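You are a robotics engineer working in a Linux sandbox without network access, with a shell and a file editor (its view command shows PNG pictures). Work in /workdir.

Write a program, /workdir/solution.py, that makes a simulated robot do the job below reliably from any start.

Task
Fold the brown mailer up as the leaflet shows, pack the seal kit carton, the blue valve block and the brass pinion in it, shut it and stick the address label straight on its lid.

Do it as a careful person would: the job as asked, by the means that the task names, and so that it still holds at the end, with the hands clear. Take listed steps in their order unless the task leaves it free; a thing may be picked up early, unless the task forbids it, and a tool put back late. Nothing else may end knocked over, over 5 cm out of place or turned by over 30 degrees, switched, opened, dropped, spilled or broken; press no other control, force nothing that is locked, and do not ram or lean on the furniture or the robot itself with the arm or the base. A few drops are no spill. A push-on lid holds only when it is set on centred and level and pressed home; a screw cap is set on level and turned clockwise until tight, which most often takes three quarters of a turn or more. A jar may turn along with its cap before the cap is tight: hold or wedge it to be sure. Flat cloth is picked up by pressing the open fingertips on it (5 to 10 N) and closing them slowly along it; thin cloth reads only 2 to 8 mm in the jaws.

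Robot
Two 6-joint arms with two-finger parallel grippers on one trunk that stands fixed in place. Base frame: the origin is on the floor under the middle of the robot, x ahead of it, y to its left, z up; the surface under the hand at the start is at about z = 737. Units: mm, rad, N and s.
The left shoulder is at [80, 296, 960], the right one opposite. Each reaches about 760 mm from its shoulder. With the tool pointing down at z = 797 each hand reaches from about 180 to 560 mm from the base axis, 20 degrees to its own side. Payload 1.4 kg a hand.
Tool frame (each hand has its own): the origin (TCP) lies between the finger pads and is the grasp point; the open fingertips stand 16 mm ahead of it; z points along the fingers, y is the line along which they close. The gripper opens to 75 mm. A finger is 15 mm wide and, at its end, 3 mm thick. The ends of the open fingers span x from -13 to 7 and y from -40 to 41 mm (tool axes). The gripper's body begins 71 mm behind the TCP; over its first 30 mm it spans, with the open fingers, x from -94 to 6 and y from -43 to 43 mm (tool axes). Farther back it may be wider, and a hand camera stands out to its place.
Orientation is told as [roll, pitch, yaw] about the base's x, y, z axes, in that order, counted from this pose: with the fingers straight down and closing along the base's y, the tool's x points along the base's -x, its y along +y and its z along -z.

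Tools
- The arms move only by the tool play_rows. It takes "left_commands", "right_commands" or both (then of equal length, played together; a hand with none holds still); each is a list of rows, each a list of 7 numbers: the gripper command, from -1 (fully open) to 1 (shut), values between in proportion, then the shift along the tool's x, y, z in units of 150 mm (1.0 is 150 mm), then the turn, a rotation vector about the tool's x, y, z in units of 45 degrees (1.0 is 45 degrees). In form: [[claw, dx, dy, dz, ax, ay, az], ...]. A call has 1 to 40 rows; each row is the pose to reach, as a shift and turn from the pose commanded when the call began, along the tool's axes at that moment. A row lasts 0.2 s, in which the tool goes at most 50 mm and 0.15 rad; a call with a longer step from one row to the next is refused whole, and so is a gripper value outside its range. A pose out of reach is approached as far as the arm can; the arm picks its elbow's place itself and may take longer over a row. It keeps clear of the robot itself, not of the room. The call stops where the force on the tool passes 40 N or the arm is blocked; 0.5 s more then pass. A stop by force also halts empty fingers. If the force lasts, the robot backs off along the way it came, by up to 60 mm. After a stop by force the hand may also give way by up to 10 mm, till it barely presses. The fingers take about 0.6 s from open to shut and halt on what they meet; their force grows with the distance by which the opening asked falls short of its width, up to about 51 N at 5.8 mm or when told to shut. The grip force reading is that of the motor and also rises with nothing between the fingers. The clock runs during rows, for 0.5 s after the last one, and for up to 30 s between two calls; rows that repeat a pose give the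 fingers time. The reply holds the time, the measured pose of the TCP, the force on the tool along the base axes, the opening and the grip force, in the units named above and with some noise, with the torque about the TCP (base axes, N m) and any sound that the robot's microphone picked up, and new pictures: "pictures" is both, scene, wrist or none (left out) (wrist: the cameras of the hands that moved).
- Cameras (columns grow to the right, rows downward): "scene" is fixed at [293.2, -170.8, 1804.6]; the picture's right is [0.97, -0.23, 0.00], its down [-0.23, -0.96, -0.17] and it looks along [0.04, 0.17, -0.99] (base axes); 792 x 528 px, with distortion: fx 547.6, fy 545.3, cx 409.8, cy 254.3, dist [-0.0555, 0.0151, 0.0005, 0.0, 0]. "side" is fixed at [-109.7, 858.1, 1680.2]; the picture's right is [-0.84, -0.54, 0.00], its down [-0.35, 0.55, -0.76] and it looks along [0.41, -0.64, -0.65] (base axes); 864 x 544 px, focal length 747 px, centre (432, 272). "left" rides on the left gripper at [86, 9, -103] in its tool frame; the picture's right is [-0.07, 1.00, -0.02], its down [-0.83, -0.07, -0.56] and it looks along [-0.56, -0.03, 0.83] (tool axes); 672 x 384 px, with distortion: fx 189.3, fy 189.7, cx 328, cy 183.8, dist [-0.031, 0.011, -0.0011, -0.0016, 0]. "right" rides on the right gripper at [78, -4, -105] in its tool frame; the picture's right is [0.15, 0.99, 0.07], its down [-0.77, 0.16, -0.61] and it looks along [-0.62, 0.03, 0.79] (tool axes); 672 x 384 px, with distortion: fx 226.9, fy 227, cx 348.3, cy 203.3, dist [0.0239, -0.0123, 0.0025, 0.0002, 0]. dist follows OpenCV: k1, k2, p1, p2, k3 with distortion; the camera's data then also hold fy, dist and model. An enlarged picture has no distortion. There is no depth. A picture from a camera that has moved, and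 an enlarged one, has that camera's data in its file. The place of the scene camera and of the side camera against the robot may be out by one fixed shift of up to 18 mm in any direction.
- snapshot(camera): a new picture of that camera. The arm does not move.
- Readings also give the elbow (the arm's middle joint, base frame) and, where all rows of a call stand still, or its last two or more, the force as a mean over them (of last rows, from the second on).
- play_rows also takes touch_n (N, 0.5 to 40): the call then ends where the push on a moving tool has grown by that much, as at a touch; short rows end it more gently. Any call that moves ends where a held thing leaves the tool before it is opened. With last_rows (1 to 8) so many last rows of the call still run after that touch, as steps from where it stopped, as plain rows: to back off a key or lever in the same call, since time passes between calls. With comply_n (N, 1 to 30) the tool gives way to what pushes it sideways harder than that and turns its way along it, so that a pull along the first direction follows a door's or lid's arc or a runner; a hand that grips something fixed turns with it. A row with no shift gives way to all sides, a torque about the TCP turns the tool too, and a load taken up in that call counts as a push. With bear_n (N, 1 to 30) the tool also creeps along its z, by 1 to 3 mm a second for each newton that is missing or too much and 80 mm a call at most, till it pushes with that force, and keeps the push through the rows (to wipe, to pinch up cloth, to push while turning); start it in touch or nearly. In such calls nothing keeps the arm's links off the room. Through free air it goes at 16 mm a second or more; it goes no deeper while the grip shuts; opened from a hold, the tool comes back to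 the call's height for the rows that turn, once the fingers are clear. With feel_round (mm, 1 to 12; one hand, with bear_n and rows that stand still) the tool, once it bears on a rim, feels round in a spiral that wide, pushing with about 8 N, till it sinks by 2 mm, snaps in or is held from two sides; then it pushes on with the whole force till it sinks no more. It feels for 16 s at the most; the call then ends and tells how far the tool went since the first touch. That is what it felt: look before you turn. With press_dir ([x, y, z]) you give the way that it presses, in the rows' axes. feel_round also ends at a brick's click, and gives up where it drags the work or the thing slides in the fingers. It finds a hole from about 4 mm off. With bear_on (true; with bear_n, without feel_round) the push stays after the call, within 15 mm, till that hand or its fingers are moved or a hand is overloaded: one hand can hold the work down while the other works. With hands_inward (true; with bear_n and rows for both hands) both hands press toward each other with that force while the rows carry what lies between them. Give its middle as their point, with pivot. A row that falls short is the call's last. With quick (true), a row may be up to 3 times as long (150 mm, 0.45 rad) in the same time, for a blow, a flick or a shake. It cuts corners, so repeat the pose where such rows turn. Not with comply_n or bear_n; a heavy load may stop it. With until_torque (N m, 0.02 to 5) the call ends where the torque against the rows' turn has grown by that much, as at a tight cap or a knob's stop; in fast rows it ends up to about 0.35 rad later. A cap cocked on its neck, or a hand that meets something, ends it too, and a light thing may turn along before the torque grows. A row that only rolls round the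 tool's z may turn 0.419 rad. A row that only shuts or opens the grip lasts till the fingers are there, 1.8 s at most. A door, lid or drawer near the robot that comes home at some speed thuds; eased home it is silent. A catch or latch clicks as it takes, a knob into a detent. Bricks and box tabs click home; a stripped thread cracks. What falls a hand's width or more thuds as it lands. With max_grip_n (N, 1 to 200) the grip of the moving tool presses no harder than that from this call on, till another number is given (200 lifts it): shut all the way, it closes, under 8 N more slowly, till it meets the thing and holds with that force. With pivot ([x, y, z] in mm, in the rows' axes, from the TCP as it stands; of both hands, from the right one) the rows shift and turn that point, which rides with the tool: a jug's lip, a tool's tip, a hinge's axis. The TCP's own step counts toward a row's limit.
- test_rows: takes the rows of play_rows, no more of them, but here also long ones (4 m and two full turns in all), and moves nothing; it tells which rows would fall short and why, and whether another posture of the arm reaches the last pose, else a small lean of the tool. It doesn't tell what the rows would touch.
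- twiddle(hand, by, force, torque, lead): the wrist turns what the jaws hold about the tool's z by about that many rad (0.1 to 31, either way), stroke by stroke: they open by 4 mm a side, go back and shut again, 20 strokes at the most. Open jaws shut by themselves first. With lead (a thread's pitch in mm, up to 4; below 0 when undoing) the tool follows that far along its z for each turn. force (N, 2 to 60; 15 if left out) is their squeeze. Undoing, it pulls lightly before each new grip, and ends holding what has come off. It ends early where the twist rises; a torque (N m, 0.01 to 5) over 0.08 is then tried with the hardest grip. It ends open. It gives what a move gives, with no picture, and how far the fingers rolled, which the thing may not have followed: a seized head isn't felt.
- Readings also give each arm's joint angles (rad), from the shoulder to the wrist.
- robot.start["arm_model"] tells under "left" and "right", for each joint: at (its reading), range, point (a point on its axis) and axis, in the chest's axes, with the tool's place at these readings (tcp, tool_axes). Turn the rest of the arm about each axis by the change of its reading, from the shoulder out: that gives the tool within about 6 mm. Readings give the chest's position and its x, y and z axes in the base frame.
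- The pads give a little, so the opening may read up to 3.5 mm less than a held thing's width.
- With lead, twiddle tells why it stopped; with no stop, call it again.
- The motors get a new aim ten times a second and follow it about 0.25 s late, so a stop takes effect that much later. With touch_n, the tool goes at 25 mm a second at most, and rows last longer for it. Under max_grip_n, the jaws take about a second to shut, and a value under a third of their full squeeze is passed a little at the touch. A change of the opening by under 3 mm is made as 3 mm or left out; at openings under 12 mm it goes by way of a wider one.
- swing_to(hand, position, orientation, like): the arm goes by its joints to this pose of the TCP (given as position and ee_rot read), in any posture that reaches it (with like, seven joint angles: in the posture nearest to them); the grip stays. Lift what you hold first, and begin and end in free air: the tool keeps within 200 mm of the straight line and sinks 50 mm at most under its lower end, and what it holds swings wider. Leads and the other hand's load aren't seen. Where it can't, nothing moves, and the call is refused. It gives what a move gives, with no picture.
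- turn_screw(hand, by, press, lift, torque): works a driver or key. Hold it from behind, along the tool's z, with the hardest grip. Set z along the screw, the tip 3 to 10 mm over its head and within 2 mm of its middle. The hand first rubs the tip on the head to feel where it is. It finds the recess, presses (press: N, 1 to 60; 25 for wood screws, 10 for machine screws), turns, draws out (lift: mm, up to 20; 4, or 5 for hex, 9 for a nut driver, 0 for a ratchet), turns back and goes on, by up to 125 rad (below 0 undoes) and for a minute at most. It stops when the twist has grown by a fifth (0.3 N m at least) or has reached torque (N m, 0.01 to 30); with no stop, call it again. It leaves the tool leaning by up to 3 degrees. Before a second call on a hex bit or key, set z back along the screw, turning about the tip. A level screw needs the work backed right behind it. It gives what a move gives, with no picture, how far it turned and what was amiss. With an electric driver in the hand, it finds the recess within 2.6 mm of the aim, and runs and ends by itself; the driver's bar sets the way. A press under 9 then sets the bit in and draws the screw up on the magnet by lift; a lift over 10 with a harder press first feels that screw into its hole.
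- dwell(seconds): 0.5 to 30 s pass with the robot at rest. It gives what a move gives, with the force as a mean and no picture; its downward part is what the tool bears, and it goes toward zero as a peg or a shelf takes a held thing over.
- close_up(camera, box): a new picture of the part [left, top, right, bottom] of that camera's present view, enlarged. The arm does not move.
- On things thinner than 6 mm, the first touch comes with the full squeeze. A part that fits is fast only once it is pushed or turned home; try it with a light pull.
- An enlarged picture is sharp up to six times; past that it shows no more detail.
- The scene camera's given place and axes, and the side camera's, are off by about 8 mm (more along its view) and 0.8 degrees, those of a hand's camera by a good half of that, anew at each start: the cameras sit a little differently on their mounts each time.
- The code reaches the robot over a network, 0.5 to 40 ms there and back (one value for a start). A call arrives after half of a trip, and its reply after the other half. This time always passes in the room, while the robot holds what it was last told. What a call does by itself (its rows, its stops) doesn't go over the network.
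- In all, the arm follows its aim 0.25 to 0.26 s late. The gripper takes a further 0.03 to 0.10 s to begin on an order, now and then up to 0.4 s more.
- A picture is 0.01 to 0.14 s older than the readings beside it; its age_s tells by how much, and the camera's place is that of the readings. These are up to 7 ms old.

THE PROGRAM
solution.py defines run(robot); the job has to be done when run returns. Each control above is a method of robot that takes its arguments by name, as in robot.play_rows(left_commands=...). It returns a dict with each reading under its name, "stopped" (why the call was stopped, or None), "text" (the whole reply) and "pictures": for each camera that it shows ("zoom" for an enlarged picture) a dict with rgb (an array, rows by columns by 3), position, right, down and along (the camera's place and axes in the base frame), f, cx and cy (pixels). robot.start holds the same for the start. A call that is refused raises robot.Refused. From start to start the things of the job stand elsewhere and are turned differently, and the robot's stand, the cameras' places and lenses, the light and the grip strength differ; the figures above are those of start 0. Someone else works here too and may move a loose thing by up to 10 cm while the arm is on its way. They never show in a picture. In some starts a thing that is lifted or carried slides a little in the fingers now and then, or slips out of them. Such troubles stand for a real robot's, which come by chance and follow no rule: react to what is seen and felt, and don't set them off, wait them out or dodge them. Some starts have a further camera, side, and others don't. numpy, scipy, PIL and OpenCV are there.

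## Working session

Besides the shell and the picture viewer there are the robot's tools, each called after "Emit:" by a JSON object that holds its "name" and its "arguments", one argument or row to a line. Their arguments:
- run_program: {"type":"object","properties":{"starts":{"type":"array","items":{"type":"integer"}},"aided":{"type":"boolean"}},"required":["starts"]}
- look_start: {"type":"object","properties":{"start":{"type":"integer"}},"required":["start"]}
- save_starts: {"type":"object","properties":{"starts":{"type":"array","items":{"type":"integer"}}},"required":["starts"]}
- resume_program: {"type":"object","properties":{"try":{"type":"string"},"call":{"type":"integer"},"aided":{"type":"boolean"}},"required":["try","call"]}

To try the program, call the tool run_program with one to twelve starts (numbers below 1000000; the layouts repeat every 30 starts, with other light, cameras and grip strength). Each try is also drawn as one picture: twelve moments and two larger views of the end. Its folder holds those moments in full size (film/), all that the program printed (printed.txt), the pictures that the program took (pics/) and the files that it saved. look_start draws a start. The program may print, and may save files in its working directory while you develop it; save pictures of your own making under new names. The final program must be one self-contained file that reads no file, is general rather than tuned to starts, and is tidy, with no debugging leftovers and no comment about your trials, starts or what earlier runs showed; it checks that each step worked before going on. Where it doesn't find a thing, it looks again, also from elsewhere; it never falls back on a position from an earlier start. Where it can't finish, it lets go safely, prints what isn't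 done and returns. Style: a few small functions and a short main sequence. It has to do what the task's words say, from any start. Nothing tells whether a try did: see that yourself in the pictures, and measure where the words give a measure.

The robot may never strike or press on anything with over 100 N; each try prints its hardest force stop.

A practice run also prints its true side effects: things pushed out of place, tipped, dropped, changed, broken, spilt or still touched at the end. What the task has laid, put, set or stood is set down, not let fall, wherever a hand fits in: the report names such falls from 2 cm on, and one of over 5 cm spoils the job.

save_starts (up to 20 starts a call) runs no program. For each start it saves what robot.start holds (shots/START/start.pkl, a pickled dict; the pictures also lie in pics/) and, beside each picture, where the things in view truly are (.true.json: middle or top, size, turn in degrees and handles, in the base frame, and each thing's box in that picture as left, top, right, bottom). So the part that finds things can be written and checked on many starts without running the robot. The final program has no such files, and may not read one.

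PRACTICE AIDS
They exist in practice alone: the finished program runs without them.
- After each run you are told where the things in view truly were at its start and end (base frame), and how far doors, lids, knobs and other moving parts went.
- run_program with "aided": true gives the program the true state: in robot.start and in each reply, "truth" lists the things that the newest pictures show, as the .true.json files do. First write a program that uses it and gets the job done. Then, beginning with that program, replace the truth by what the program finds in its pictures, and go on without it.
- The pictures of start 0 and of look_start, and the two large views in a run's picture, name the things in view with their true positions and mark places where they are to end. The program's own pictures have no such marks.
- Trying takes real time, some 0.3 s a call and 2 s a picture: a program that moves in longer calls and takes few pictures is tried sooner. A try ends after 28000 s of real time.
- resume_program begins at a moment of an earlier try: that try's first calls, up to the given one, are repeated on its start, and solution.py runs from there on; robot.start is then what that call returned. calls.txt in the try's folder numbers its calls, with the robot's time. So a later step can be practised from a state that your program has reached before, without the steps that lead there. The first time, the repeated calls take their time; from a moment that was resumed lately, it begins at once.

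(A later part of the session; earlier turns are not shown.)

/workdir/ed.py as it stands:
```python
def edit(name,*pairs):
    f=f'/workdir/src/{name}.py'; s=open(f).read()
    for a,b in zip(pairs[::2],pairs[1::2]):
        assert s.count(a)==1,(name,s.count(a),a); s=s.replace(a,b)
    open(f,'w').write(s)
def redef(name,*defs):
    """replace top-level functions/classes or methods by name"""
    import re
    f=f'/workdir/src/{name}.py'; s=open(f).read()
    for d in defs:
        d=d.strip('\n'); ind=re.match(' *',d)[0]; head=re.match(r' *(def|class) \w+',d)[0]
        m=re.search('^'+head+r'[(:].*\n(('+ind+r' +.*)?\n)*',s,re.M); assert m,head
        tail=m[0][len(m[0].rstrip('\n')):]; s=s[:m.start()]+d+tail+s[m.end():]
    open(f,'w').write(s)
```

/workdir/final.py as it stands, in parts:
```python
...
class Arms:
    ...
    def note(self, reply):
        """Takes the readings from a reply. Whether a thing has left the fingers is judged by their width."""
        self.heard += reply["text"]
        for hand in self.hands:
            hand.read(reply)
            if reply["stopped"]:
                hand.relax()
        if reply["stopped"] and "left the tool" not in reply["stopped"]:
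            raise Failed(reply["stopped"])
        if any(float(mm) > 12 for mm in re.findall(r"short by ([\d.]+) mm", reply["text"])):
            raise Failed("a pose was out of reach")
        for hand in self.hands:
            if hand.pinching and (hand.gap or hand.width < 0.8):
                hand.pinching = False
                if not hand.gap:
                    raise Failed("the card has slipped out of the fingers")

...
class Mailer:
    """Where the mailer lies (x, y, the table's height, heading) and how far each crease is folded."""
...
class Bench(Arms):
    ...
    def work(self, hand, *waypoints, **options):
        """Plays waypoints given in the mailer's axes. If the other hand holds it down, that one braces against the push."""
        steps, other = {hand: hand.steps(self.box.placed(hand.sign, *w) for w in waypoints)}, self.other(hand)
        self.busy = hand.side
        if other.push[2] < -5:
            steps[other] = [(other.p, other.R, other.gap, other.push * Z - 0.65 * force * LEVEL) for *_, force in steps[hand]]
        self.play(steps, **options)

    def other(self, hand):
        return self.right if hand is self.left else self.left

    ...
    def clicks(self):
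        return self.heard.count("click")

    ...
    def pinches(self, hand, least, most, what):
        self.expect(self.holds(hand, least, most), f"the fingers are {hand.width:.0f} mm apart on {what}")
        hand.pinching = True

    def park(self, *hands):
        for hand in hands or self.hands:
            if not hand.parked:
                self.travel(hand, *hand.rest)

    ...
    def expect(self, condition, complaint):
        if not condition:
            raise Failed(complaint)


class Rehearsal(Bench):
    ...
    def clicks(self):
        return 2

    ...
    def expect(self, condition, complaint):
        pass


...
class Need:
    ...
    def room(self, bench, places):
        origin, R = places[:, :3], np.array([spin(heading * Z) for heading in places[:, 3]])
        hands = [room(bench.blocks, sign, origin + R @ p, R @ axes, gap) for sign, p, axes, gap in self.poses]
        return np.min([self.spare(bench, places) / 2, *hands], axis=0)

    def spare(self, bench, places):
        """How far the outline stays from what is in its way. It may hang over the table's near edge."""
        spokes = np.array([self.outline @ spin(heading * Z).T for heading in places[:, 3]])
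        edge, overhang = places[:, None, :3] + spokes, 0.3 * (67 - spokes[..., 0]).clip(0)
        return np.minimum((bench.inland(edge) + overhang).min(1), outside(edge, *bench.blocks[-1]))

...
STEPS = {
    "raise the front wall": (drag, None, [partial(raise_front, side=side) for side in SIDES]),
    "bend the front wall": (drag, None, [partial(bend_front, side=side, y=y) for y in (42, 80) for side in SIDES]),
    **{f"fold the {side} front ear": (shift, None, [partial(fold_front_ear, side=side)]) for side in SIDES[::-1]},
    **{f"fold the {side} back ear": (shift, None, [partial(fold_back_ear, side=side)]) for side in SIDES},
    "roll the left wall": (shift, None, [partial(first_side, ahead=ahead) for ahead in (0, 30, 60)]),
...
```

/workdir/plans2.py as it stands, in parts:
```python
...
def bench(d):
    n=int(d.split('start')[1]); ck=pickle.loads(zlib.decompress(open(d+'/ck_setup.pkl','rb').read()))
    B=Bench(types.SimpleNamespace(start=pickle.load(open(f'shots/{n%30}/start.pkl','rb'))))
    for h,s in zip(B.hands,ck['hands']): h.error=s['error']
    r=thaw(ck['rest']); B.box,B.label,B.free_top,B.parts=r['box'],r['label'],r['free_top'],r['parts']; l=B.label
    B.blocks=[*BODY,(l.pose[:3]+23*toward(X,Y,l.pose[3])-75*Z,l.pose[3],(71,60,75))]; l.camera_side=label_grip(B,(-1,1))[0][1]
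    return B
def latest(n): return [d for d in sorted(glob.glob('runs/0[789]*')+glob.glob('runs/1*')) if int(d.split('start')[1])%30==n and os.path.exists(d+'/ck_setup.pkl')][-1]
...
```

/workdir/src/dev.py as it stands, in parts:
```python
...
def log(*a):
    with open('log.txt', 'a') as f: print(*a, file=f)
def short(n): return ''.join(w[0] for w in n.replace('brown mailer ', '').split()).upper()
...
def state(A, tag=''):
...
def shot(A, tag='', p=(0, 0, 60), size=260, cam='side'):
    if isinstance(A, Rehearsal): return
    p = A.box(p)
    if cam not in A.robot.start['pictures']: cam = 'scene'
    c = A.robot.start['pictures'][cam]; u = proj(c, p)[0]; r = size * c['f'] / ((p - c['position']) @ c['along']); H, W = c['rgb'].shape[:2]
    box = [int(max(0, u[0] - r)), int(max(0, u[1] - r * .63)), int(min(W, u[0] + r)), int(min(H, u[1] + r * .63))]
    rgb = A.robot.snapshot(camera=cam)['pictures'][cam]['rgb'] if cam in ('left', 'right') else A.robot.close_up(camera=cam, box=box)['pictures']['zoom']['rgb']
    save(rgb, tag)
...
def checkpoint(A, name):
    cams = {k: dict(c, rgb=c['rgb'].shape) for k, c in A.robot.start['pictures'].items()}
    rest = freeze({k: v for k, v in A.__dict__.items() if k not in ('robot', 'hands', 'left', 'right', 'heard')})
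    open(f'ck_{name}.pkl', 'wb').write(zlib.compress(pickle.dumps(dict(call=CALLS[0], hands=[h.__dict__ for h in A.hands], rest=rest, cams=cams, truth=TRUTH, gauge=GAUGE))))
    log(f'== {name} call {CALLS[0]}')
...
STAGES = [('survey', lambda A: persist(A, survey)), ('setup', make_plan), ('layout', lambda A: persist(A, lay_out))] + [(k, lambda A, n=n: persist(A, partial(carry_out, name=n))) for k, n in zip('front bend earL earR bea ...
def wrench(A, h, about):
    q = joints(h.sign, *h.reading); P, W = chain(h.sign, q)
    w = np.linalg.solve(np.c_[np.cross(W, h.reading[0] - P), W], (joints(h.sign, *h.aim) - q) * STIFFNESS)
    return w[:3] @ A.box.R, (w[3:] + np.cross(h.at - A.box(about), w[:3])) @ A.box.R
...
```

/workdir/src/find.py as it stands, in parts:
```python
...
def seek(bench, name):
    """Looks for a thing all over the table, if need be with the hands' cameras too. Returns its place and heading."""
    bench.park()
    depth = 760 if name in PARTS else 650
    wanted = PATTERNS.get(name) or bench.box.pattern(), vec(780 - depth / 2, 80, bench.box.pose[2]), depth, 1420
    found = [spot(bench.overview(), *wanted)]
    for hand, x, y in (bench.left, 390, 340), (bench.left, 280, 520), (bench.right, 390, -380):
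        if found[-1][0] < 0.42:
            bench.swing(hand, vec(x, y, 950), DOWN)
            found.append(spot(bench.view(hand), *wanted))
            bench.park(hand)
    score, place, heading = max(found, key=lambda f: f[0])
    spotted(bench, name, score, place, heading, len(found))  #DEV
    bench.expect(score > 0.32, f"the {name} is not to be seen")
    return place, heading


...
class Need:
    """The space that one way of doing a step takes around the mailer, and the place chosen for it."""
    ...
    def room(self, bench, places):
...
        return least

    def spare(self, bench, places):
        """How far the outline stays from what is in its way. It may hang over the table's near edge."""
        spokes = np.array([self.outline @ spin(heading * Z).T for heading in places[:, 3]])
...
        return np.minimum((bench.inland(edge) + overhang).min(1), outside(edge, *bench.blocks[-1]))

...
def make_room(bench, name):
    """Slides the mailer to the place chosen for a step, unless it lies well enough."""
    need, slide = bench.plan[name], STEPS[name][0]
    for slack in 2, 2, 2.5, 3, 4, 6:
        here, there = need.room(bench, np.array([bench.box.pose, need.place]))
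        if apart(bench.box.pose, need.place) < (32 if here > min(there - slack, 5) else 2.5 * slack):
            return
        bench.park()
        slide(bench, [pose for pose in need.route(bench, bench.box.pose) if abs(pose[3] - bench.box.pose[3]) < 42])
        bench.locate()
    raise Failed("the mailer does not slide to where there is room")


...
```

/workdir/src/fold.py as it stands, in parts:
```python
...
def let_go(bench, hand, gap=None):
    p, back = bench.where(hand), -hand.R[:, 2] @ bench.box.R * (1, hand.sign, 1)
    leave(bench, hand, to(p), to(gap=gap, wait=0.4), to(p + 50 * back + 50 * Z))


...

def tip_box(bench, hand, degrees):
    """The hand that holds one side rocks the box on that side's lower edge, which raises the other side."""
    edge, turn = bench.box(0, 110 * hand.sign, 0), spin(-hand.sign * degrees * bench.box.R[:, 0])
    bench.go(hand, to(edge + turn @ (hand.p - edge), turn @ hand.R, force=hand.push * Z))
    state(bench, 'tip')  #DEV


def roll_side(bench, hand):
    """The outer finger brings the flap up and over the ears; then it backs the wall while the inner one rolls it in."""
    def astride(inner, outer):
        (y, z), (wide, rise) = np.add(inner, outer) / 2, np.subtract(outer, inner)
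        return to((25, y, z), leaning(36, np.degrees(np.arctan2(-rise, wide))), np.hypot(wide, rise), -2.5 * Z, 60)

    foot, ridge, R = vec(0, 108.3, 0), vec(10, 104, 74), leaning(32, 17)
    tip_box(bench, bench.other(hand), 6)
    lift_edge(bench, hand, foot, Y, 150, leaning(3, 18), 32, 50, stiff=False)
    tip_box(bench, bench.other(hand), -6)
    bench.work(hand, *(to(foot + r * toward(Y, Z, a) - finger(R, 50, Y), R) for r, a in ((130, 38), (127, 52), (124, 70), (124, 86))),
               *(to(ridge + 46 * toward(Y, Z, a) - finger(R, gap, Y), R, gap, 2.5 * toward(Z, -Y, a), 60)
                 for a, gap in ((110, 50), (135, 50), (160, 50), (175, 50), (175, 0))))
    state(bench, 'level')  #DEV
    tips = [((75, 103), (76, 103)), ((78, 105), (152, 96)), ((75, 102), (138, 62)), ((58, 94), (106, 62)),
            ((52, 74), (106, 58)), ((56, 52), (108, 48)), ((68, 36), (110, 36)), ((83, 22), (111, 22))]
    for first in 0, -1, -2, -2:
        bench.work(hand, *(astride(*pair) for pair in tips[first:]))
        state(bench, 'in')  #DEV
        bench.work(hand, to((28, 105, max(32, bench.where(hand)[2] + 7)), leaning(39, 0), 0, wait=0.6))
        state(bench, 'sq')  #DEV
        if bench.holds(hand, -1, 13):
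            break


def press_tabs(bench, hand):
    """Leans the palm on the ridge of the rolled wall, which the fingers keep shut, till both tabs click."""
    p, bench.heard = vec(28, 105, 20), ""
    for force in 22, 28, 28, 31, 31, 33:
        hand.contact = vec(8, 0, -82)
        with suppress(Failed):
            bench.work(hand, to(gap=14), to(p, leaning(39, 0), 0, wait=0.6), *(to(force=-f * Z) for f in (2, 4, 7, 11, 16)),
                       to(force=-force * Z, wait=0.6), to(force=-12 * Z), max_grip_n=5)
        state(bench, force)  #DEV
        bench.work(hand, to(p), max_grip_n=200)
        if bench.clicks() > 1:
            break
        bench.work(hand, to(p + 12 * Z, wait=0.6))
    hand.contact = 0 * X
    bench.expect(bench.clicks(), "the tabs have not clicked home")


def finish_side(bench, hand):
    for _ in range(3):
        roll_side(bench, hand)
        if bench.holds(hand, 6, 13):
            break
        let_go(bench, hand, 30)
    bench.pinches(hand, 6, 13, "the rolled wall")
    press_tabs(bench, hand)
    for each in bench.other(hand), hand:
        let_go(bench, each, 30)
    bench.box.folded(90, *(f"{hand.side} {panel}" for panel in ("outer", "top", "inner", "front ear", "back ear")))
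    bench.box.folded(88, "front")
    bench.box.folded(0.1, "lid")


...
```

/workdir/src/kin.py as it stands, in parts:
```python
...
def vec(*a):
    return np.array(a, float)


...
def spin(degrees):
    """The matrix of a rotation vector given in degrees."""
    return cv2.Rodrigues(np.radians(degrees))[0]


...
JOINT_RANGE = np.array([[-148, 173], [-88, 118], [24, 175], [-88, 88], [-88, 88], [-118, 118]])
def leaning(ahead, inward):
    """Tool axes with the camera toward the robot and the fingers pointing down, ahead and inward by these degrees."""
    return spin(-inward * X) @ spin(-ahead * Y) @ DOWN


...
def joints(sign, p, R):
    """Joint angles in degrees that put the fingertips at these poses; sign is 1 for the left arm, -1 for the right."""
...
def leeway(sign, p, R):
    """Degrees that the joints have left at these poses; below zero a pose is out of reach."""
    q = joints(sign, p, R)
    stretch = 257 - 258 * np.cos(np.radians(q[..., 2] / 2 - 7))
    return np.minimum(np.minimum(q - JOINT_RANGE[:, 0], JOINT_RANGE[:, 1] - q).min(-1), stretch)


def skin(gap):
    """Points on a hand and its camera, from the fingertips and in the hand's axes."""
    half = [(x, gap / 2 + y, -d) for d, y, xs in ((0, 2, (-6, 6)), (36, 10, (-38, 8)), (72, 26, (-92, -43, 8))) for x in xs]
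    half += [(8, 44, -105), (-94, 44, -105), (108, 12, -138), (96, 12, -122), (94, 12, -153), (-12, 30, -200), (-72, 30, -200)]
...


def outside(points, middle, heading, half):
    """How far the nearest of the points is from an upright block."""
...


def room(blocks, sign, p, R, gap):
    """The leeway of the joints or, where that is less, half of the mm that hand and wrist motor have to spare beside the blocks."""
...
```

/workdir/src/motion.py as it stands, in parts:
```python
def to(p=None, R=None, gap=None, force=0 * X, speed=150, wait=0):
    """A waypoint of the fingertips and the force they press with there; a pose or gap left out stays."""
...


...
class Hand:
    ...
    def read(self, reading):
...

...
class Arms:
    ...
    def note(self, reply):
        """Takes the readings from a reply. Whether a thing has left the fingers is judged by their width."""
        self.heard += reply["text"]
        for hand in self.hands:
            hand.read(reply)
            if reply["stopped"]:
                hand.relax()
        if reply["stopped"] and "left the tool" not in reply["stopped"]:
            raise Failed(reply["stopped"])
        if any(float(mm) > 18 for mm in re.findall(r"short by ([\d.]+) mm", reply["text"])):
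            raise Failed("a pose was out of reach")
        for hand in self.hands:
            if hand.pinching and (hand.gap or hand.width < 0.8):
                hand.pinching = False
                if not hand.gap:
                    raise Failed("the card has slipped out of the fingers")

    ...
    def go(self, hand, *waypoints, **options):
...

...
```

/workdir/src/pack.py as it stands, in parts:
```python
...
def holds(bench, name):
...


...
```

```bash
cd /workdir && cat /tmp/bash_jobs.1000/c3f3e766cc62/stdout | tail -2; python3 - <<'E'
exec(open('/workdir/ed.py').read())
edit('find','''        edge, overhang = places[:, None, :3] + spokes, 0.3 * (67 - spokes[..., 0]).clip(0)''','''        edge, overhang = places[:, None, :3] + spokes, (0.3 + abs(self.outline @ Y) / 500) * (67 - spokes @ X).clip(0)''',
'''        origin, R = places[:, :3], np.array([spin(heading * Z) for heading in places[:, 3]])
        hands = [room(bench.blocks, sign, origin + R @ p, R @ axes, gap) for sign, p, axes, gap in self.poses]
        return np.min([self.spare(bench, places) / 2, *hands], axis=0)
''','''        least, R = self.spare(bench, places) / 2, np.array([spin(heading * Z) for heading in places[:, 3]])
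        for sign, p, axes, gap in self.poses:
            fit = least > -15
            least[fit] = np.minimum(least[fit], room(bench.blocks, sign, places[fit, :3] + R[fit] @ p, R[fit] @ axes, gap))
        return least
''')
edit('motion','float(mm) > 12','float(mm) > 18')
edit('find','''        slide(bench, [pose''','''        bench.park()
        slide(bench, [pose''')
E
./mk; cat > why.py <<'E'
"""why.py LAYOUT STEP x y h ...: what limits the room"""
exec(open('plans2.py').read().split("if __name__")[0]); OUT=[]
B=bench(latest(int(sys.argv[1]))); z=B.box.pose[2]; box=Mailer(390,0,z,0); names='front bend earL earR bearR bearL rollL rollR carton block pinion shut label rub'.split()
places=np.array([(x,y,z,h) for x in range(280,451,10) for y in range(-100,301,20) for h in range(-45,46,5)])
for k,(name,(_,_,ways)) in zip(names,STEPS.items()):
    needs=[Need(B,box,w) for w in ways]; box.fold=needs[0].fold
    if k not in sys.argv[2:]: continue
    for w,n in zip('abcd',needs):
        r=n.room(B,places)
        for sel in places[:,1]<=160,places[:,1]>160:
            pl=places[sel][r[sel].argmax()]; M=Mailer(*pl); lim={}
            for s,p,a,g in n.poses:
                p,R=M(p),M.R@a; q=joints(s,p,R); j=np.minimum(q-JOINT_RANGE[:,0],JOINT_RANGE[:,1]-q); l=leeway(s,p,R)
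                key=(s,'far' if l<j.min() else f'J{j.argmin()+1}'); lim[key]=min(lim.get(key,99),l)
                for bi,b in enumerate(B.blocks):
                    d=outside((p+skin(g)@R.T)[:,None],*b); key=(s,f'b{bi}p{d.argmin()%14}'); lim[key]=min(lim.get(key,99),d.min()/2-5)
            print(k,w,pl[[0,1,3]],round(r[sel].max()),'spare',n.spare(B,pl[None]).round()/2,[(*k,round(v)) for k,v in sorted(lim.items(),key=lambda kv:kv[1])[:4]])
E
export OMP_NUM_THREADS=1 OPENBLAS_NUM_THREADS=1; time python3 why.py 21 front bend earL earR rollL
```

```text
24 L10 (330,80,-20) 8b (350,80,-25) 7d (310,140,0) 5 5 (300,140,-5) 11 11 6c (400,80,15) 9 (420,20,0) 37 37 39 9 13 34
19 L13 (370,180,10) 9a 9c 9 9 (300,140,-5) 10 10 4c (420,20,0) 33 35 35 37 9 (450,20,15) 8 35
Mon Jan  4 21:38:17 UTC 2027
front a [300. 160.  15.] -12 spare [-12.] [(-1, 'b0p9', -12), (1, 'b1p9', -8), (-1, 'b0p10', -8), (1, 'b1p10', -5)]
front a [310. 280.  30.] -8 spare [-6.5] [(1, 'b0p6', -8), (-1, 'far', 3), (1, 'b0p10', 5), (1, 'b0p11', 6)]
front b [320.  80. -20.] -2 spare [-2.5] [(-1, 'b0p9', -1), (1, 'b0p9', 6), (1, 'b0p10', 11), (1, 'J4', 12)]
front b [300. 180. -15.] -6 spare [-6.] [(-1, 'b0p6', -5), (1, 'b0p10', -4), (1, 'J4', 6), (1, 'b1p9', 9)]
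bend a [330. 100.  45.] -6 spare [-5.5] [(1, 'J6', -6), (1, 'b1p5', -1), (1, 'b0p9', 1), (1, 'b1p7', 1)]
bend a [330. 300.  30.] -9 spare [-5.] [(-1, 'J3', -9), (-1, 'b0p4', -7), (-1, 'b0p5', 0), (-1, 'far', 1)]
bend b [330. 120. -30.] -2 spare [3.] [(1, 'b0p4', -2), (-1, 'b0p9', 1), (1, 'J6', 3), (-1, 'J6', 4)]
bend b [320. 180. -25.] -9 spare [-5.] [(1, 'b0p4', -9), (1, 'J6', -6), (1, 'b0p5', -5), (-1, 'b0p9', -3)]
bend c [330. 100.  45.] -6 spare [-5.5] [(1, 'J6', -6), (1, 'b1p5', -1), (-1, 'b3p10', 2), (1, 'b1p7', 3)]
bend c [320. 300.  30.] -3 spare [-3.] [(-1, 'b0p4', -2), (1, 'b1p9', 2), (-1, 'far', 2), (1, 'b0p9', 7)]
bend d [320. 100. -25.] -2 spare [3.] [(1, 'b0p4', -2), (-1, 'b0p9', 4), (1, 'J6', 6), (1, 'b0p5', 7)]
bend d [310. 180. -20.] -10 spare [-5.] [(1, 'b0p4', -10), (1, 'J6', -9), (1, 'b0p5', -7), (-1, 'b0p9', 0)]
earL a [300. 100.  -5.] -4 spare [-4.] [(-1, 'b0p7', -4), (1, 'b1p9', 6), (-1, 'b0p6', 7), (1, 'b0p0', 9)]
earL a [280. 180.  -5.] -6 spare [-4.] [(-1, 'b0p7', -6), (1, 'J6', -6), (-1, 'b0p6', -2), (1, 'b0p1', -1)]
earR a [280. 160.   0.] -3 spare [-3.] [(-1, 'b0p1', -3), (1, 'b0p7', -3), (-1, 'b0p5', -1), (-1, 'b0p6', -1)]
earR a [280. 180.   0.] -3 spare [-3.5] [(-1, 'b0p1', -3), (1, 'b0p7', -3), (-1, 'b0p5', -1), (-1, 'b0p6', -1)]
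rollL a [360.  60. -30.] -8 spare [-6.] [(-1, 'b0p11', -8), (1, 'J3', -8), (-1, 'b0p9', -6), (1, 'J4', -2)]
rollL a [310. 280. -25.] -15 spare [-15.] [(-1, 'b0p11', -31), (-1, 'b0p9', -29), (-1, 'b0p10', -18), (-1, 'J4', -13)]
rollL b [340. 100. -30.] -6 spare [-4.] [(-1, 'b0p11', -6), (1, 'J4', -6), (-1, 'b0p9', -5), (-1, 'b0p10', 3)]
rollL b [320. 180. -20.] -11 spare [-11.] [(-1, 'b0p11', -10), (-1, 'b0p9', -8), (-1, 'b0p10', 3), (1, 'J4', 6)]
rollL c [290. 120.  -5.] 0 spare [0.5] [(-1, 'b0p9', 2), (1, 'b0p9', 2), (-1, 'b0p11', 5), (1, 'J3', 9)]
rollL c [280. 200.  -5.] -4 spare [-4.] [(-1, 'b0p9', -3), (1, 'b0p9', -3), (-1, 'b0p11', 0), (-1, 'far', 3)]
real	0m15.280s
user	0m14.824s
sys	0m0.404s
```

```bash
cd /workdir && cat > exp/tab1.py <<'E'

def press_tabs(A, hand):
    checkpoint(A, 'tabs'); trial(A); raise KeyError
def trial(A):
    hand = A.left; p = vec(28, 105, 20); hand.contact = vec(8, 0, -82); R = leaning(39, 0)
    def fine(tag):
        state(A, tag); F, T = wrench(A, hand, vec(0, 105, 75))
        log('     ', *[f"{short(n)}={t['now']}" for n, t in sorted(TRUTH.items()) if short(n) in 'FW BW LOW LWT LIW LFE LBE'.split() and 'now' in t], 'w', hand.width, F, T)
    fine('start')
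    A.work(hand, to(gap=14), to(p, R, 14, wait=.6)); fine('open')
    for f in 4, 10, 16, 22, 28:
        A.work(hand, to(force=-f * Z)); fine(f)
    shot(A, 'press', (0, 105, 60), 90)
    A.work(hand, to(gap=0, force=-22 * Z, wait=1), max_grip_n=5); fine('g5')
    for fy in 3, -3, 0:
        A.work(hand, to(force=-24 * Z + fy * Y)); fine(('y', fy))
    for fx in 6, -6, 0:
        A.work(hand, to(force=-24 * Z + fx * X)); fine(('x', fx))
    for g in 15, 200:
        A.work(hand, to(force=-24 * Z, wait=1), max_grip_n=g); fine(('g', g))
STAGES.append(('tabs', trial))
E
./mk exp/tab1.py from=090_start98:rollL
```

```text
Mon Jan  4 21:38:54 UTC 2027
resume 090_start98 call 248
```

Emit:
{"name": "resume_program", "arguments": {
  "try": "090_start98",
  "call": 248,
  "aided": true
}}

```text
start 98: the program ran to its end; ended at 517 s after 65 calls; force stops 0; side effects: sp box right back ear is still touched; sp box left side is still touched; sp box left inner is still touched; sp box left roll is still touched; picture: runs/091_start98/film.png
truly, at the start (base frame, mm): brown mailer middle [347.0, 216.0, 741.0], turned -86.0 degrees; seal kit carton middle [601.0, 447.0, 747.0], turned 86.0 degrees; brown mailer inside top [351.0, 216.0, 742.0], turned -86.0 degrees; blue valve block middle [457.0, 568.0, 747.0], turned -110.0 degrees; brass pinion middle [258.0, 573.0, 747.0], turned 55.0 degrees; address label middle [633.0, -50.0, 814.0], turned -107.0 degrees; brown mailer right front ear middle [255.0, 73.0, 741.0], turned to -0.0 degrees (shut 90.0, open 0.0); brown mailer right outer wall middle [357.0, 71.0, 741.0], turned to -0.0 degrees (shut 90.0, open 0.0); brown mailer right wall top middle [360.0, 31.0, 741.0], turned to 0.0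 degrees (shut 90.0, open 0.0); brown mailer right inner wall middle [363.0, -8.0, 741.0], turned to 0.0 degrees (shut 90.0, open 0.0); brown mailer front wall middle [244.0, 208.0, 741.0], turned to 0.0 degrees (shut 90.0, open 0.0); brown mailer left outer wall middle [336.0, 360.0, 741.0], turned to 0.0 degrees (shut 90.0, open 0.0); brown mailer right back ear middle [458.0, 88.0, 741.0], turned to 0.0 degrees (shut 90.0, open 0.0); brown mailer left front ear middle [235.0, 343.0, 741.0], turned to -0.0 degrees (shut 90.0, open 0.0); brown mailer left wall top middle [333.0, 400.0, 741.0], turned to 0.0 degrees (shut 90.0, open 0.0); brown mailer left inner wall middle [330.0, 439.0, 741.0], turned to 0.0 degrees (shut 90.0, open 0.0)
truly, at the end (base frame, mm): brown mailer middle [388.0, 194.0, 741.0], turned -113.0 degrees; seal kit carton middle [376.0, 561.0, 747.0], turned 37.0 degrees; brown mailer inside top [391.0, 193.0, 742.0], turned -113.0 degrees; blue valve block middle [457.0, 568.0, 747.0], turned -110.0 degrees; brass pinion middle [258.0, 573.0, 747.0], turned 55.0 degrees; address label middle [633.0, -50.0, 814.0], turned -107.0 degrees; brown mailer left outer wall middle [429.0, 294.0, 778.0], turned to 90.2 degrees (shut 90.0, open 0.0); brown mailer left inner wall middle [427.0, 288.0, 780.0], turned to 111.5 degrees (shut 90.0, open 0.0); brown mailer right back ear middle [379.0, 82.0, 776.0], turned to 86.1 degrees (shut 90.0, open 0.0); brown mailer left back ear middle [461.0, 277.0, 776.0], turned to 89.8 degrees (shut 90.0, open 0.0); brown mailer left front ear middle [391.0, 306.0, 779.0], turned to 89.8 degrees (shut 90.0, open 0.0); brown mailer left wall top middle [428.0, 291.0, 815.0], turned to 68.5 degrees (shut 90.0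, open 0.0); brown mailer right front ear middle [308.0, 109.0, 779.0], turned to 81.2 degrees (shut 90.0, open 0.0); brown mailer right outer wall middle [331.0, 60.0, 741.0], turned to 0.3 degrees (shut 90.0, open 0.0); brown mailer right lid wing middle [399.0, 54.0, 880.0], turned to 1.3 degrees (shut 90.0, open 0.0); brown mailer right wall top middle [316.0, 24.0, 741.0], turned to 0.7 degrees (shut 90.0, open 0.0)
truly, parts that move: brown mailer right front ear turns from 90 (shut) to 0 (open) degrees: -0 at the start, -24.8 to 154.9 on the way, 81.2 at the end; brown mailer right outer wall turns from 90 (shut) to 0 (open) degrees: -0 at the start, -1.1 to 7.2 on the way, 0.3 at the end; brown mailer right wall top turns from 90 (shut) to 0 (open) degrees: 0 at the start, 0 to 1.2 on the way, 0.7 at the end; brown mailer right inner wall turns from 90 (shut) to 0 (open) degrees: 0 at the start, 0 to 0 on the way, 0 at the end; brown mailer front wall turns from 90 (shut) to 0 (open) degrees: 0 at the start, 0 to 145.6 on the way, 83.8 at the end; brown mailer left outer wall turns from 90 (shut) to 0 (open) degrees: 0 at the start, -7.6 to 90.4 on the way, 90.2 at the end; brown mailer right back ear turns from 90 (shut) to 0 (open) degrees: 0 at the start, 0 to 159.7 on the way, 86.1 at the end; brown mailer left front ear turns from 90 (shut) to 0 (open) degrees: -0 at the start, -24.2 to 158 on the way, 89.8 at the end
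```

```bash
cd /workdir && d=$(ls -dt runs/* | head -1); echo $d; sed -n '/^\[level/,$p' $d/log.txt | sed 's/  */ /g' | cut -c1-200
```

```text
runs/091_start98
[level] 470 l=(56,95,129 e -46,-37,-51 w5 F6.8,-4.4,-18.6 N21) r=(38,-113,44 e -10,7,-5 w2 F-5.0,-0.6,-8.2 N4) box=392,191,741,-25,0 LBE=90 LIW=-15 LLW=-2 LOW=90 RBE=84
[in] 476 l=(41,143,45 e -16,-46,-23 w29 F2.4,-6.0,-7.5 N11) r=(41,-120,43 e -13,14,-5 w2 F-5.4,0.1,-8.4 N6) box=399,183,741,-28,0 LIW=6 LOW=28 LWT=82 RBE=82
[sq] 477 l=(34,140,62 e -6,-35,-11 w3 F0.7,-6.9,-0.1 N7) r=(53,-126,44 e -25,19,-5 w2 F-7.7,0.4,-6.9 N8) box=402,172,741,-25,0 LIW=-1 LOW=41 LWT=61 RBE=87
[tip] 482 l=(-41,229,160 e 1,1,-0 w30 F0.0,-0.3,-0.2 N4) r=(45,-122,44 e -17,12,-5 w2 F-5.9,0.7,-8.5 N9) box=399,182,749,-26,4 LIW=2 RBE=84 ROW=4
[edge] 487 l=(1,209,13 e -1,25,-3 w50 F-1.1,-3.2,-3.1 N9) r=(37,-105,43 e -9,-5,-4 w2 F-6.2,2.2,-7.3 N5) box=382,200,754,-19,7 LOW=46 LWT=39 RBE=89 ROW=7
[lift] 489 l=(-6,175,78 e 6,27,3 w50 F0.1,0.2,1.5 N8) LOW=48
[tip] 490 r=(40,-104,44 e -12,-2,-6 w2 F-5.9,-2.1,-7.2 N7) box=383,201,746,-19,2 LOW=53 ROW=2
[level] 495 l=(10,51,79 e 0,7,-1 w0 F-0.4,0.8,-2.4 N3) r=(39,-107,45 e -11,1,-6 w2 F-5.5,-1.3,-7.8 N8) box=386,197,741,-21,0 LFE=90 LIW=22 LOW=90 LWT=71 RBE=87
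[in] 500 l=(27,95,25 e -2,2,-3 w28 F1.3,0.6,-5.0 N4) r=(39,-109,44 e -11,3,-6 w2 F-5.1,-0.7,-8.3 N7) box=389,195,741,-23,0 LIW=69 LWT=92 RBE=85 ROW=0
[sq] 501 l=(24,103,27 e 4,2,5 w9 F-0.9,-0.1,2.6 N3) box=387,194,741,-22,0 LIW=110 LWT=70
== tabs call 296
[start] 501 
 BW=91.6 FW=83.8 LBE=89.6 LFE=89.6 LIW=110.3 LOW=90.0 LWT=69.8 w 8.7 [-2.2 -0.8 2.2] [ 34.8 -354.9 233.8]
[open] 503 l=(30,103,24 e -2,2,-4 w14 F2.6,0.8,-4.2 N2)
 BW=91.6 FW=83.8 LBE=89.6 LFE=89.6 LIW=109.5 LOW=89.9 LWT=69.2 w 13.6 [ 0.2 0.9 -4.6] [ 61.3 -473.2 37.1]
[4] 504 l=(28,101,20 e 0,4,-0 w14 F1.9,0.6,-5.0 N3)
 BW=91.6 FW=83.8 LBE=89.6 LFE=89.6 LIW=109.3 LOW=89.9 LWT=69.5 w 13.6 [-1.1 1.5 -5.5] [ -7.9 -512.9 -40.5]
[10] 505 
 BW=91.6 FW=83.8 LBE=89.6 LFE=89.6 LIW=109.2 LOW=89.9 LWT=69.5 w 13.6 [ -0.8 1. -10.8] [ 108.9 -565. -26.4]
[16] 505 
 BW=91.6 FW=83.8 LBE=89.6 LFE=89.6 LIW=109.1 LOW=89.9 LWT=69.6 w 13.6 [ -0.2 0.9 -16.2] [ 187.6 -575.6 -14.9]
[22] 506 l=(25,100,18 e 3,5,2 w14 F5.3,1.1,-21.4 N20)
 BW=91.6 FW=83.8 LBE=89.6 LFE=89.6 LIW=109.0 LOW=89.9 LWT=69.7 w 13.6 [ -1.5 0.6 -22.1] [ 343.8 -1014.4 -0.2]
[28] 507 l=(20,98,12 e 8,7,8 w14 F5.1,1.0,-24.6 N23)
 BW=91.6 FW=83.8 LBE=89.6 LFE=89.6 LIW=108.9 LOW=89.9 LWT=69.8 w 13.6 [ -2.9 0.1 -25.2] [ 485.3 -1260.4 10.4]
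[g5] 509 l=(24,100,17 e 4,5,3 w12 F5.4,1.4,-21.4 N20)
 BW=91.6 FW=83.8 LBE=90.0 LFE=90.2 LIW=109.9 LOW=90.3 LWT=68.8 w 11.5 [ -2.5 -2. -22. ] [ 695.6 -1297.5 328.2]
[('y', 3)] 509 r=(40,-112,45 e -12,6,-6 w3 F-5.2,-2.5,-8.3 N7)
 BW=91.6 FW=83.8 LBE=90.0 LFE=90.0 LIW=109.8 LOW=90.3 LWT=68.8 w 11.5 [ -2.2 1. -24.1] [ 674.8 -1332.2 225. ]
[('y', -3)] 510 l=(22,96,16 e 6,9,4 w12 F5.6,-0.2,-23.5 N22) r=(37,-108,44 e -9,2,-5 w3 F-4.8,1.4,-8.6 N7) RBE=87
 BW=91.6 FW=83.8 LBE=90.0 LFE=90.0 LIW=109.8 LOW=90.3 LWT=68.8 w 11.5 [ -1.4 -3.3 -24. ] [ 608.9 -1160. 342.4]
[('y', 0)] 511 l=(23,99,16 e 5,6,4 w11 F5.9,1.5,-23.5 N23)
 BW=91.6 FW=83.8 LBE=90.0 LFE=90.0 LIW=109.9 LOW=90.3 LWT=68.8 w 11.2 [ -1.6 -2.1 -24. ] [ 743.3 -1231.9 347.8]
[('x', 6)] 512 l=(27,99,19 e 1,6,1 w11 F9.6,1.7,-23.0 N23) r=(37,-110,44 e -9,4,-5 w3 F-8.9,-0.7,-8.5 N9)
 BW=91.6 FW=83.8 LBE=90.0 LFE=90.0 LIW=109.9 LOW=90.3 LWT=68.8 w 11.2 [ 5.4 -0.7 -23.4] [ 540.4 -748.9 324.5]
[('x', -6)] 513 l=(21,97,15 e 7,8,5 w11 F1.1,1.4,-23.2 N22) r=(42,-110,45 e -14,3,-6 w3 F-1.8,-1.1,-7.8 N9)
 BW=91.6 FW=83.8 LBE=90.0 LFE=90.0 LIW=109.9 LOW=90.3 LWT=68.8 w 11.2 [ -4.9 -0.6 -23.7] [ 578.5 -715.4 191.1]
[('x', 0)] 514 l=(25,98,17 e 3,7,3 w11 F5.6,1.6,-23.3 N22) r=(39,-110,44 e -11,3,-6 w3 F-5.2,-1.0,-8.1 N8)
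 BW=91.6 FW=83.8 LBE=90.0 LFE=90.0 LIW=109.9 LOW=90.3 LWT=68.8 w 11.2 [ -1.6 -1.3 -23.9] [ 676.3 -1141.1 325.9]
[('g', 15)] 516 
 BW=91.6 FW=83.8 LBE=90.7 LFE=90.5 LIW=110.0 LOW=90.4 LWT=68.8 w 9.9 [ 0.4 -1.4 -24. ] [ 613.9 -838.2 438.9]
[('g', 200)] 517 
 BW=91.6 FW=83.8 LBE=89.8 LFE=89.8 LIW=111.5 LOW=90.2 LWT=68.5 w 8.7 [ -0.2 -2.5 -23.5] [ 687.6 -923.2 607.9]
EXC KeyError() carry_out:1645 first_side:1213 finish_side:1203 press_tabs:1813
[exc] 517 
```

```bash
cd /workdir && sed -n '/^\[91/,/^\[level/p' runs/091_start98/log.txt | sed 's/  */ /g' | cut -c1-220; grep -h -A1 "^\[lift\].*[LR]IW" runs/090_start10[1-4]/log.txt | grep "^\[lift" | sed 's/  */ /g' | cut -c1-200 | head -6; grep -h "^\[edge\].*w50.*OW=-" runs/090_start10[1-4]/log.txt | cut -c1-200 | head -4
```

```text
[91] 456 l=(-40,227,162 e -0,3,-2 w30 F0.1,0.2,-0.8 N3) r=(36,-107,45 e -8,1,-6 w2 F-4.0,-0.7,-8.2 N8) box=377,198,741,-20,0 BW=91
[tip] 457 r=(35,-112,44 e -7,1,-5 w2 F-4.1,-0.2,-9.0 N10) box=377,197,751,-20,5 ROW=5
[edge] 462 l=(3,224,12 e -3,11,-3 w51 F-1.0,-4.8,-3.8 N11) r=(33,-109,43 e -5,-1,-4 w2 F-4.7,3.2,-8.5 N8) LOW=-7 LWT=-2
[lift] 464 l=(-1,202,79 e 1,0,2 w50 F0.3,-4.5,-0.4 N12) r=(34,-112,43 e -6,1,-4 w2 F-4.8,2.0,-8.5 N8) box=374,195,750,-18,5 LIW=13 LOW=8 LWT=14
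[tip] 465 l=(-5,192,79 e 5,10,3 w50 F0.3,-2.8,0.5 N4) r=(36,-110,45 e -8,3,-6 w2 F-4.5,-1.0,-8.3 N7) box=373,194,741,-17,0 LOW=20 RBE=91 ROW=1
[level] 470 l=(56,95,129 e -46,-37,-51 w5 F6.8,-4.4,-18.6 N21) r=(38,-113,44 e -10,7,-5 w2 F-5.0,-0.6,-8.2 N4) box=392,191,741,-25,0 LBE=90 LIW=-15 LLW=-2 LOW=90 RBE=84
[lift] 442 l=(-5,201,80 e 5,3,3 w50 F0.3,-3.8,0.5 N6) r=(26,-110,38 e 2,-0,1 w2 F0.6,3.5,-6.7 N5) box=397,13,745,-2,5 LBE=86 LIW=13 LOW=11 LWT=14 RBE=91
[lift] 482 r=(-1,-204,81 e 1,-1,2 w50 F-0.2,4.2,0.6 N6) RIW=14 ROW=10 RWT=14
[lift] 367 l=(-6,202,81 e 6,5,4 w50 F-0.1,-3.7,0.6 N9) r=(23,-111,39 e 5,0,-0 w2 F2.7,4.3,-8.9 N10) box=421,16,749,-13,4 LIW=12 LOW=11 LWT=13 RBE=91
[lift] 426 r=(1,-202,82 e -1,-3,1 w50 F-0.4,3.1,1.6 N4) box=426,3,750,-24,5 RIW=12 ROW=13 RWT=13
[lift] 392 l=(-6,200,79 e 6,4,3 w50 F0.3,-3.8,0.8 N7) r=(26,-111,40 e 2,0,-1 w2 F0.6,3.3,-7.4 N8) box=391,74,743,-8,5 LBE=86 LIW=12 LOW=11 LWT=13 RBE=90
[lift] 452 r=(-0,-204,81 e 0,-1,2 w50 F-0.3,4.3,0.2 N5) RIW=13 ROW=10 RWT=14
[edge] 365 l=(0,229,10 e -0,6,-2 w50 F-0.2,-5.7,-3.6 N11) r=(20,-107,40 e 7,-4,-1 w2 F3.7,5.4,-9.6 N7) LOW=-6 LWT=-2
[edge] 450 l=(25,104,22 e 3,4,1 w9 F1.1,-4.6,-10.7 N9) r=(1,-226,9 e -1,-8,-2 w50 F-0.1,5.1,-3.2 N7) LWT=83 ROW=-6
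[edge] 449 l=(-2,225,9 e 2,10,-2 w50 F0.2,-5.7,-3.5 N8) r=(20,-108,37 e 8,-2,2 w2 F1.9,4.5,-8.4 N9) box=398,47,751,-9,5 LOW=-5 LWT=-2
```

```bash
cd /workdir && python3 - <<'E'
exec(open('/workdir/ed.py').read())
redef('fold','''def tip_box(bench, hand, degrees):
    pass
''')
edit('fold','''def tip_box(bench, hand, degrees):
    pass
''','''def rock(bench, hand, degrees):
    """Turns a hand that holds the box about the floor's back corner on its side: about x that tips the box, about y its back wall."""
    corner, turn = bench.box(66.5, 110 * hand.sign, 0), spin(bench.box.R @ (degrees * (hand.sign, 1, 1)))
    bench.go(hand, to(corner + turn @ (hand.p - corner), turn @ hand.R, force=hand.push * Z))
    state(bench, 'tip')  #DEV
''','tip_box(bench, bench.other(hand), 6)','rock(bench, bench.other(hand), -6 * X)','tip_box(bench, bench.other(hand), -6)','rock(bench, bench.other(hand), 6 * X)',
'''till both tabs click."""''','''till both tabs click.
    If they don't, the back wall is eased to and fro, as it and its ear may be in the way."""''',
'''    for force in 22, 28, 28, 31, 31, 33:
''','''    for force, ease in (22, 0), (28, 4), (28, 4), (28, -10), (31, 2), (33, 0):
''','''        bench.work(hand, to(p + 12 * Z, wait=0.6))
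''','''        bench.work(hand, to(p + 12 * Z, wait=0.6))
        rock(bench, bench.other(hand), ease * Y)
''')
E
cat > exp/tab2.py <<'E'

STAGES.append(('tabs', lambda A: press_tabs(A, A.left)))
E
./mk exp/tab2.py from=091_start98:tabs
```

```text
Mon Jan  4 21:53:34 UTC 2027
resume 091_start98 call 296
```

Emit:
{"name": "resume_program", "arguments": {
  "try": "091_start98",
  "call": 296,
  "aided": true
}}

```text
start 98: the program ran to its end; ended at 546 s after 25 calls; force stops 0; side effects: sp box right back ear is still touched; picture: runs/092_start98/film.png
truly, at the start (base frame, mm): brown mailer middle [347.0, 216.0, 741.0], turned -86.0 degrees; seal kit carton middle [601.0, 447.0, 747.0], turned 86.0 degrees; brown mailer inside top [351.0, 216.0, 742.0], turned -86.0 degrees; blue valve block middle [457.0, 568.0, 747.0], turned -110.0 degrees; brass pinion middle [258.0, 573.0, 747.0], turned 55.0 degrees; address label middle [633.0, -50.0, 814.0], turned -107.0 degrees; brown mailer right front ear middle [255.0, 73.0, 741.0], turned to -0.0 degrees (shut 90.0, open 0.0); brown mailer right outer wall middle [357.0, 71.0, 741.0], turned to -0.0 degrees (shut 90.0, open 0.0); brown mailer right wall top middle [360.0, 31.0, 741.0], turned to 0.0 degrees (shut 90.0, open 0.0); brown mailer right inner wall middle [363.0, -8.0, 741.0], turned to 0.0 degrees (shut 90.0, open 0.0); brown mailer front wall middle [244.0, 208.0, 741.0], turned to 0.0 degrees (shut 90.0, open 0.0); brown mailer left outer wall middle [336.0, 360.0, 741.0], turned to 0.0 degrees (shut 90.0, open 0.0); brown mailer right back ear middle [458.0, 88.0, 741.0], turned to 0.0 degrees (shut 90.0, open 0.0); brown mailer left front ear middle [235.0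, 343.0, 741.0], turned to -0.0 degrees (shut 90.0, open 0.0); brown mailer left wall top middle [333.0, 400.0, 741.0], turned to 0.0 degrees (shut 90.0, open 0.0); brown mailer left inner wall middle [330.0, 439.0, 741.0], turned to 0.0 degrees (shut 90.0, open 0.0)
truly, at the end (base frame, mm): brown mailer middle [361.0, 205.0, 742.0], turned -107.0 degrees; seal kit carton middle [376.0, 561.0, 747.0], turned 37.0 degrees; brown mailer inside top [365.0, 204.0, 743.0], turned -107.0 degrees; blue valve block middle [457.0, 568.0, 747.0], turned -110.0 degrees; brass pinion middle [258.0, 573.0, 747.0], turned 55.0 degrees; address label middle [633.0, -50.0, 814.0], turned -107.0 degrees; brown mailer left back ear middle [437.0, 304.0, 780.0], turned to 65.8 degrees (shut 90.0, open 0.0); brown mailer right back ear middle [368.0, 93.0, 779.0], turned to 89.9 degrees (shut 90.0, open 0.0); brown mailer left outer wall middle [404.0, 341.0, 755.0], turned to 19.1 degrees (shut 90.0, open 0.0); brown mailer right outer wall middle [318.0, 67.0, 741.0], turned to 0.4 degrees (shut 90.0, open 0.0); brown mailer right front ear middle [290.0, 112.0, 779.0], turned to 81.2 degrees (shut 90.0, open 0.0); brown mailer left front ear middle [355.0, 318.0, 780.0], turned to 87.9 degrees (shut 90.0, open 0.0); brown mailer left inner wall middle [412.0, 365.0, 806.0], turned to 55.9 degrees (shut 90.0, open 0.0); brown mailer left wall top middle [415.0, 376.0, 770.0], turned to 35.9 degrees (shut 90.0, open 0.0); brown mailer right wall top middle [306.0, 29.0, 741.0], turned to 0.7 degrees (shut 90.0, open 0.0); brown mailer right lid wing middle [402.0, 61.0, 879.0], turned to 1.3 degrees (shut 90.0, open 0.0)
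truly, parts that move: brown mailer right front ear turns from 90 (shut) to 0 (open) degrees: -0 at the start, -0 to 81.2 on the way, 81.2 at the end; brown mailer right outer wall turns from 90 (shut) to 0 (open) degrees: -0 at the start, -0 to 8.8 on the way, 0.4 at the end; brown mailer right wall top turns from 90 (shut) to 0 (open) degrees: 0 at the start, 0 to 1 on the way, 0.7 at the end; brown mailer right inner wall turns from 90 (shut) to 0 (open) degrees: 0 at the start, 0 to 0.5 on the way, 0.5 at the end; brown mailer front wall turns from 90 (shut) to 0 (open) degrees: 0 at the start, 0 to 89.6 on the way, 79.6 at the end; brown mailer left outer wall turns from 90 (shut) to 0 (open) degrees: 0 at the start, -8.2 to 90 on the way, 19.1 at the end; brown mailer right back ear turns from 90 (shut) to 0 (open) degrees: 0 at the start, 0 to 92.4 on the way, 89.9 at the end; brown mailer left front ear turns from 90 (shut) to 0 (open) degrees: -0 at the start, -0 to 126.6 on the way, 87.9 at the end
```

```bash
cd /workdir && d=$(ls -dt runs/* | head -1); echo $d; cat $d/log.txt | sed 's/  */ /g' | cut -c1-200
```

```text
runs/092_start98
== tabs call 296
[22] 506 l=(23,97,11 e 5,8,9 w0 F-1.7,0.8,-4.2 N6) r=(36,-105,44 e -8,-1,-6 w3 F-4.3,-1.1,-7.9 N5) box=378,201,741,-20,0 BW=92 FW=84 LBE=77 LFE=96 LIW=59 LLW=-2 LOW=16 LWT=37 RBE=88 RFE=81
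[tip] 510 l=(23,102,25 e 5,3,7 w0 F-3.0,-0.4,5.3 N3) box=380,202,743,-21,1 LFE=94
[28] 514 l=(19,99,9 e 9,6,11 w0 F-1.0,0.3,-4.6 N6) box=372,202,741,-19,0 LBE=72
[tip] 517 l=(22,104,26 e 6,1,6 w0 F-0.8,0.0,2.6 N3) r=(37,-106,45 e -7,-0,-3 w2 F-5.5,-1.4,-7.8 N5) box=379,203,743,-22,1 LOW=22
[28] 520 l=(16,98,6 e 12,7,14 w0 F-1.1,0.2,-3.7 N4) r=(36,-105,43 e -5,-2,-2 w3 F-5.1,-1.6,-7.4 N7) box=368,202,741,-18,0 LBE=70
[tip] 524 l=(22,103,24 e 6,2,8 w0 F-2.3,-0.4,5.0 N2) r=(39,-105,45 e -5,-1,-1 w2 F-5.5,-1.5,-7.0 N6) box=377,204,743,-22,1
[28] 528 l=(19,99,7 e 9,6,13 w0 F-3.2,-0.4,-0.8 N4) box=369,203,741,-18,0 LIW=56 LOW=25
[tip] 531 l=(24,103,29 e 4,2,3 w0 F-0.4,0.1,1.0 N1) r=(31,-105,41 e -4,-1,-4 w2 F-3.7,-1.5,-7.7 N8) box=375,204,742,-22,1 LBE=79 LFE=89 LOW=18 RBE=86
[31] 535 l=(19,96,7 e 9,9,13 w0 F-2.5,0.4,-1.9 N2) box=361,205,741,-17,0 LBE=70 RBE=90
[tip] 538 l=(27,102,30 e 1,3,2 w0 F-0.8,0.5,1.0 N2) r=(31,-104,40 e -3,-2,-1 w2 F-4.8,-1.6,-7.7 N6) box=362,205,743,-17,1 LOW=20
[33] 543 l=(14,98,6 e 14,7,14 w0 F-0.3,0.2,-4.9 N6) box=359,205,741,-16,0 LBE=66
[tip] 546 l=(26,102,28 e 2,3,4 w0 F-2.8,-0.2,4.1 N1) box=361,205,742,-17,0
EXC Failed('the tabs have not clicked home') press_tabs:1195
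[exc] 546 
```

```bash
cd /workdir && python3 - <<'E'
exec(open('/workdir/ed.py').read())
redef('fold','''def press_tabs(bench, hand):
    """Leans the palm on the ridge of the rolled wall, which the fingers keep shut, till both tabs click.
    If they don't, the back wall is eased to and fro, as it may be in the way."""
    p, hand.contact = vec(28, 105, 20), vec(8, 0, -82)
    for force, ease in (22, 0), (28, 4), (28, 4), (28, -10), (32, 2):
        if bench.holds(hand, 6, 13):
            with suppress(Failed):
                bench.work(hand, to(gap=14), to(p, leaning(39, 0), 0, wait=0.6), *(to(force=-f * Z) for f in (2, 4, 7, 11, 16)),
                           to(force=-force * Z, wait=0.6), to(force=-12 * Z), max_grip_n=5)
            state(bench, force)  #DEV
            bench.work(hand, to(p), max_grip_n=200)
        if bench.clicks() > 1:
            break
        bench.work(hand, to(p + 12 * Z, wait=0.6))
        rock(bench, bench.other(hand), ease * Y)
    hand.contact = 0 * X
''')
edit('fold','''    for _ in range(3):
        roll_side(bench, hand)
        if bench.holds(hand, 6, 13):
            break
        let_go(bench, hand, 30)
    bench.pinches(hand, 6, 13, "the rolled wall")
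    press_tabs(bench, hand)
''','''    bench.heard = ""
    for _ in range(4):
        roll_side(bench, hand)
        if bench.holds(hand, 6, 13):
            press_tabs(bench, hand)
        if bench.clicks():
            break
        let_go(bench, hand, 30)
    bench.expect(bench.clicks(), "the tabs have not clicked home")
''')
E
./mk from=090_start98:rollL stop=carton
```

```text
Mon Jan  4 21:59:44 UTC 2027
resume 090_start98 call 248
```

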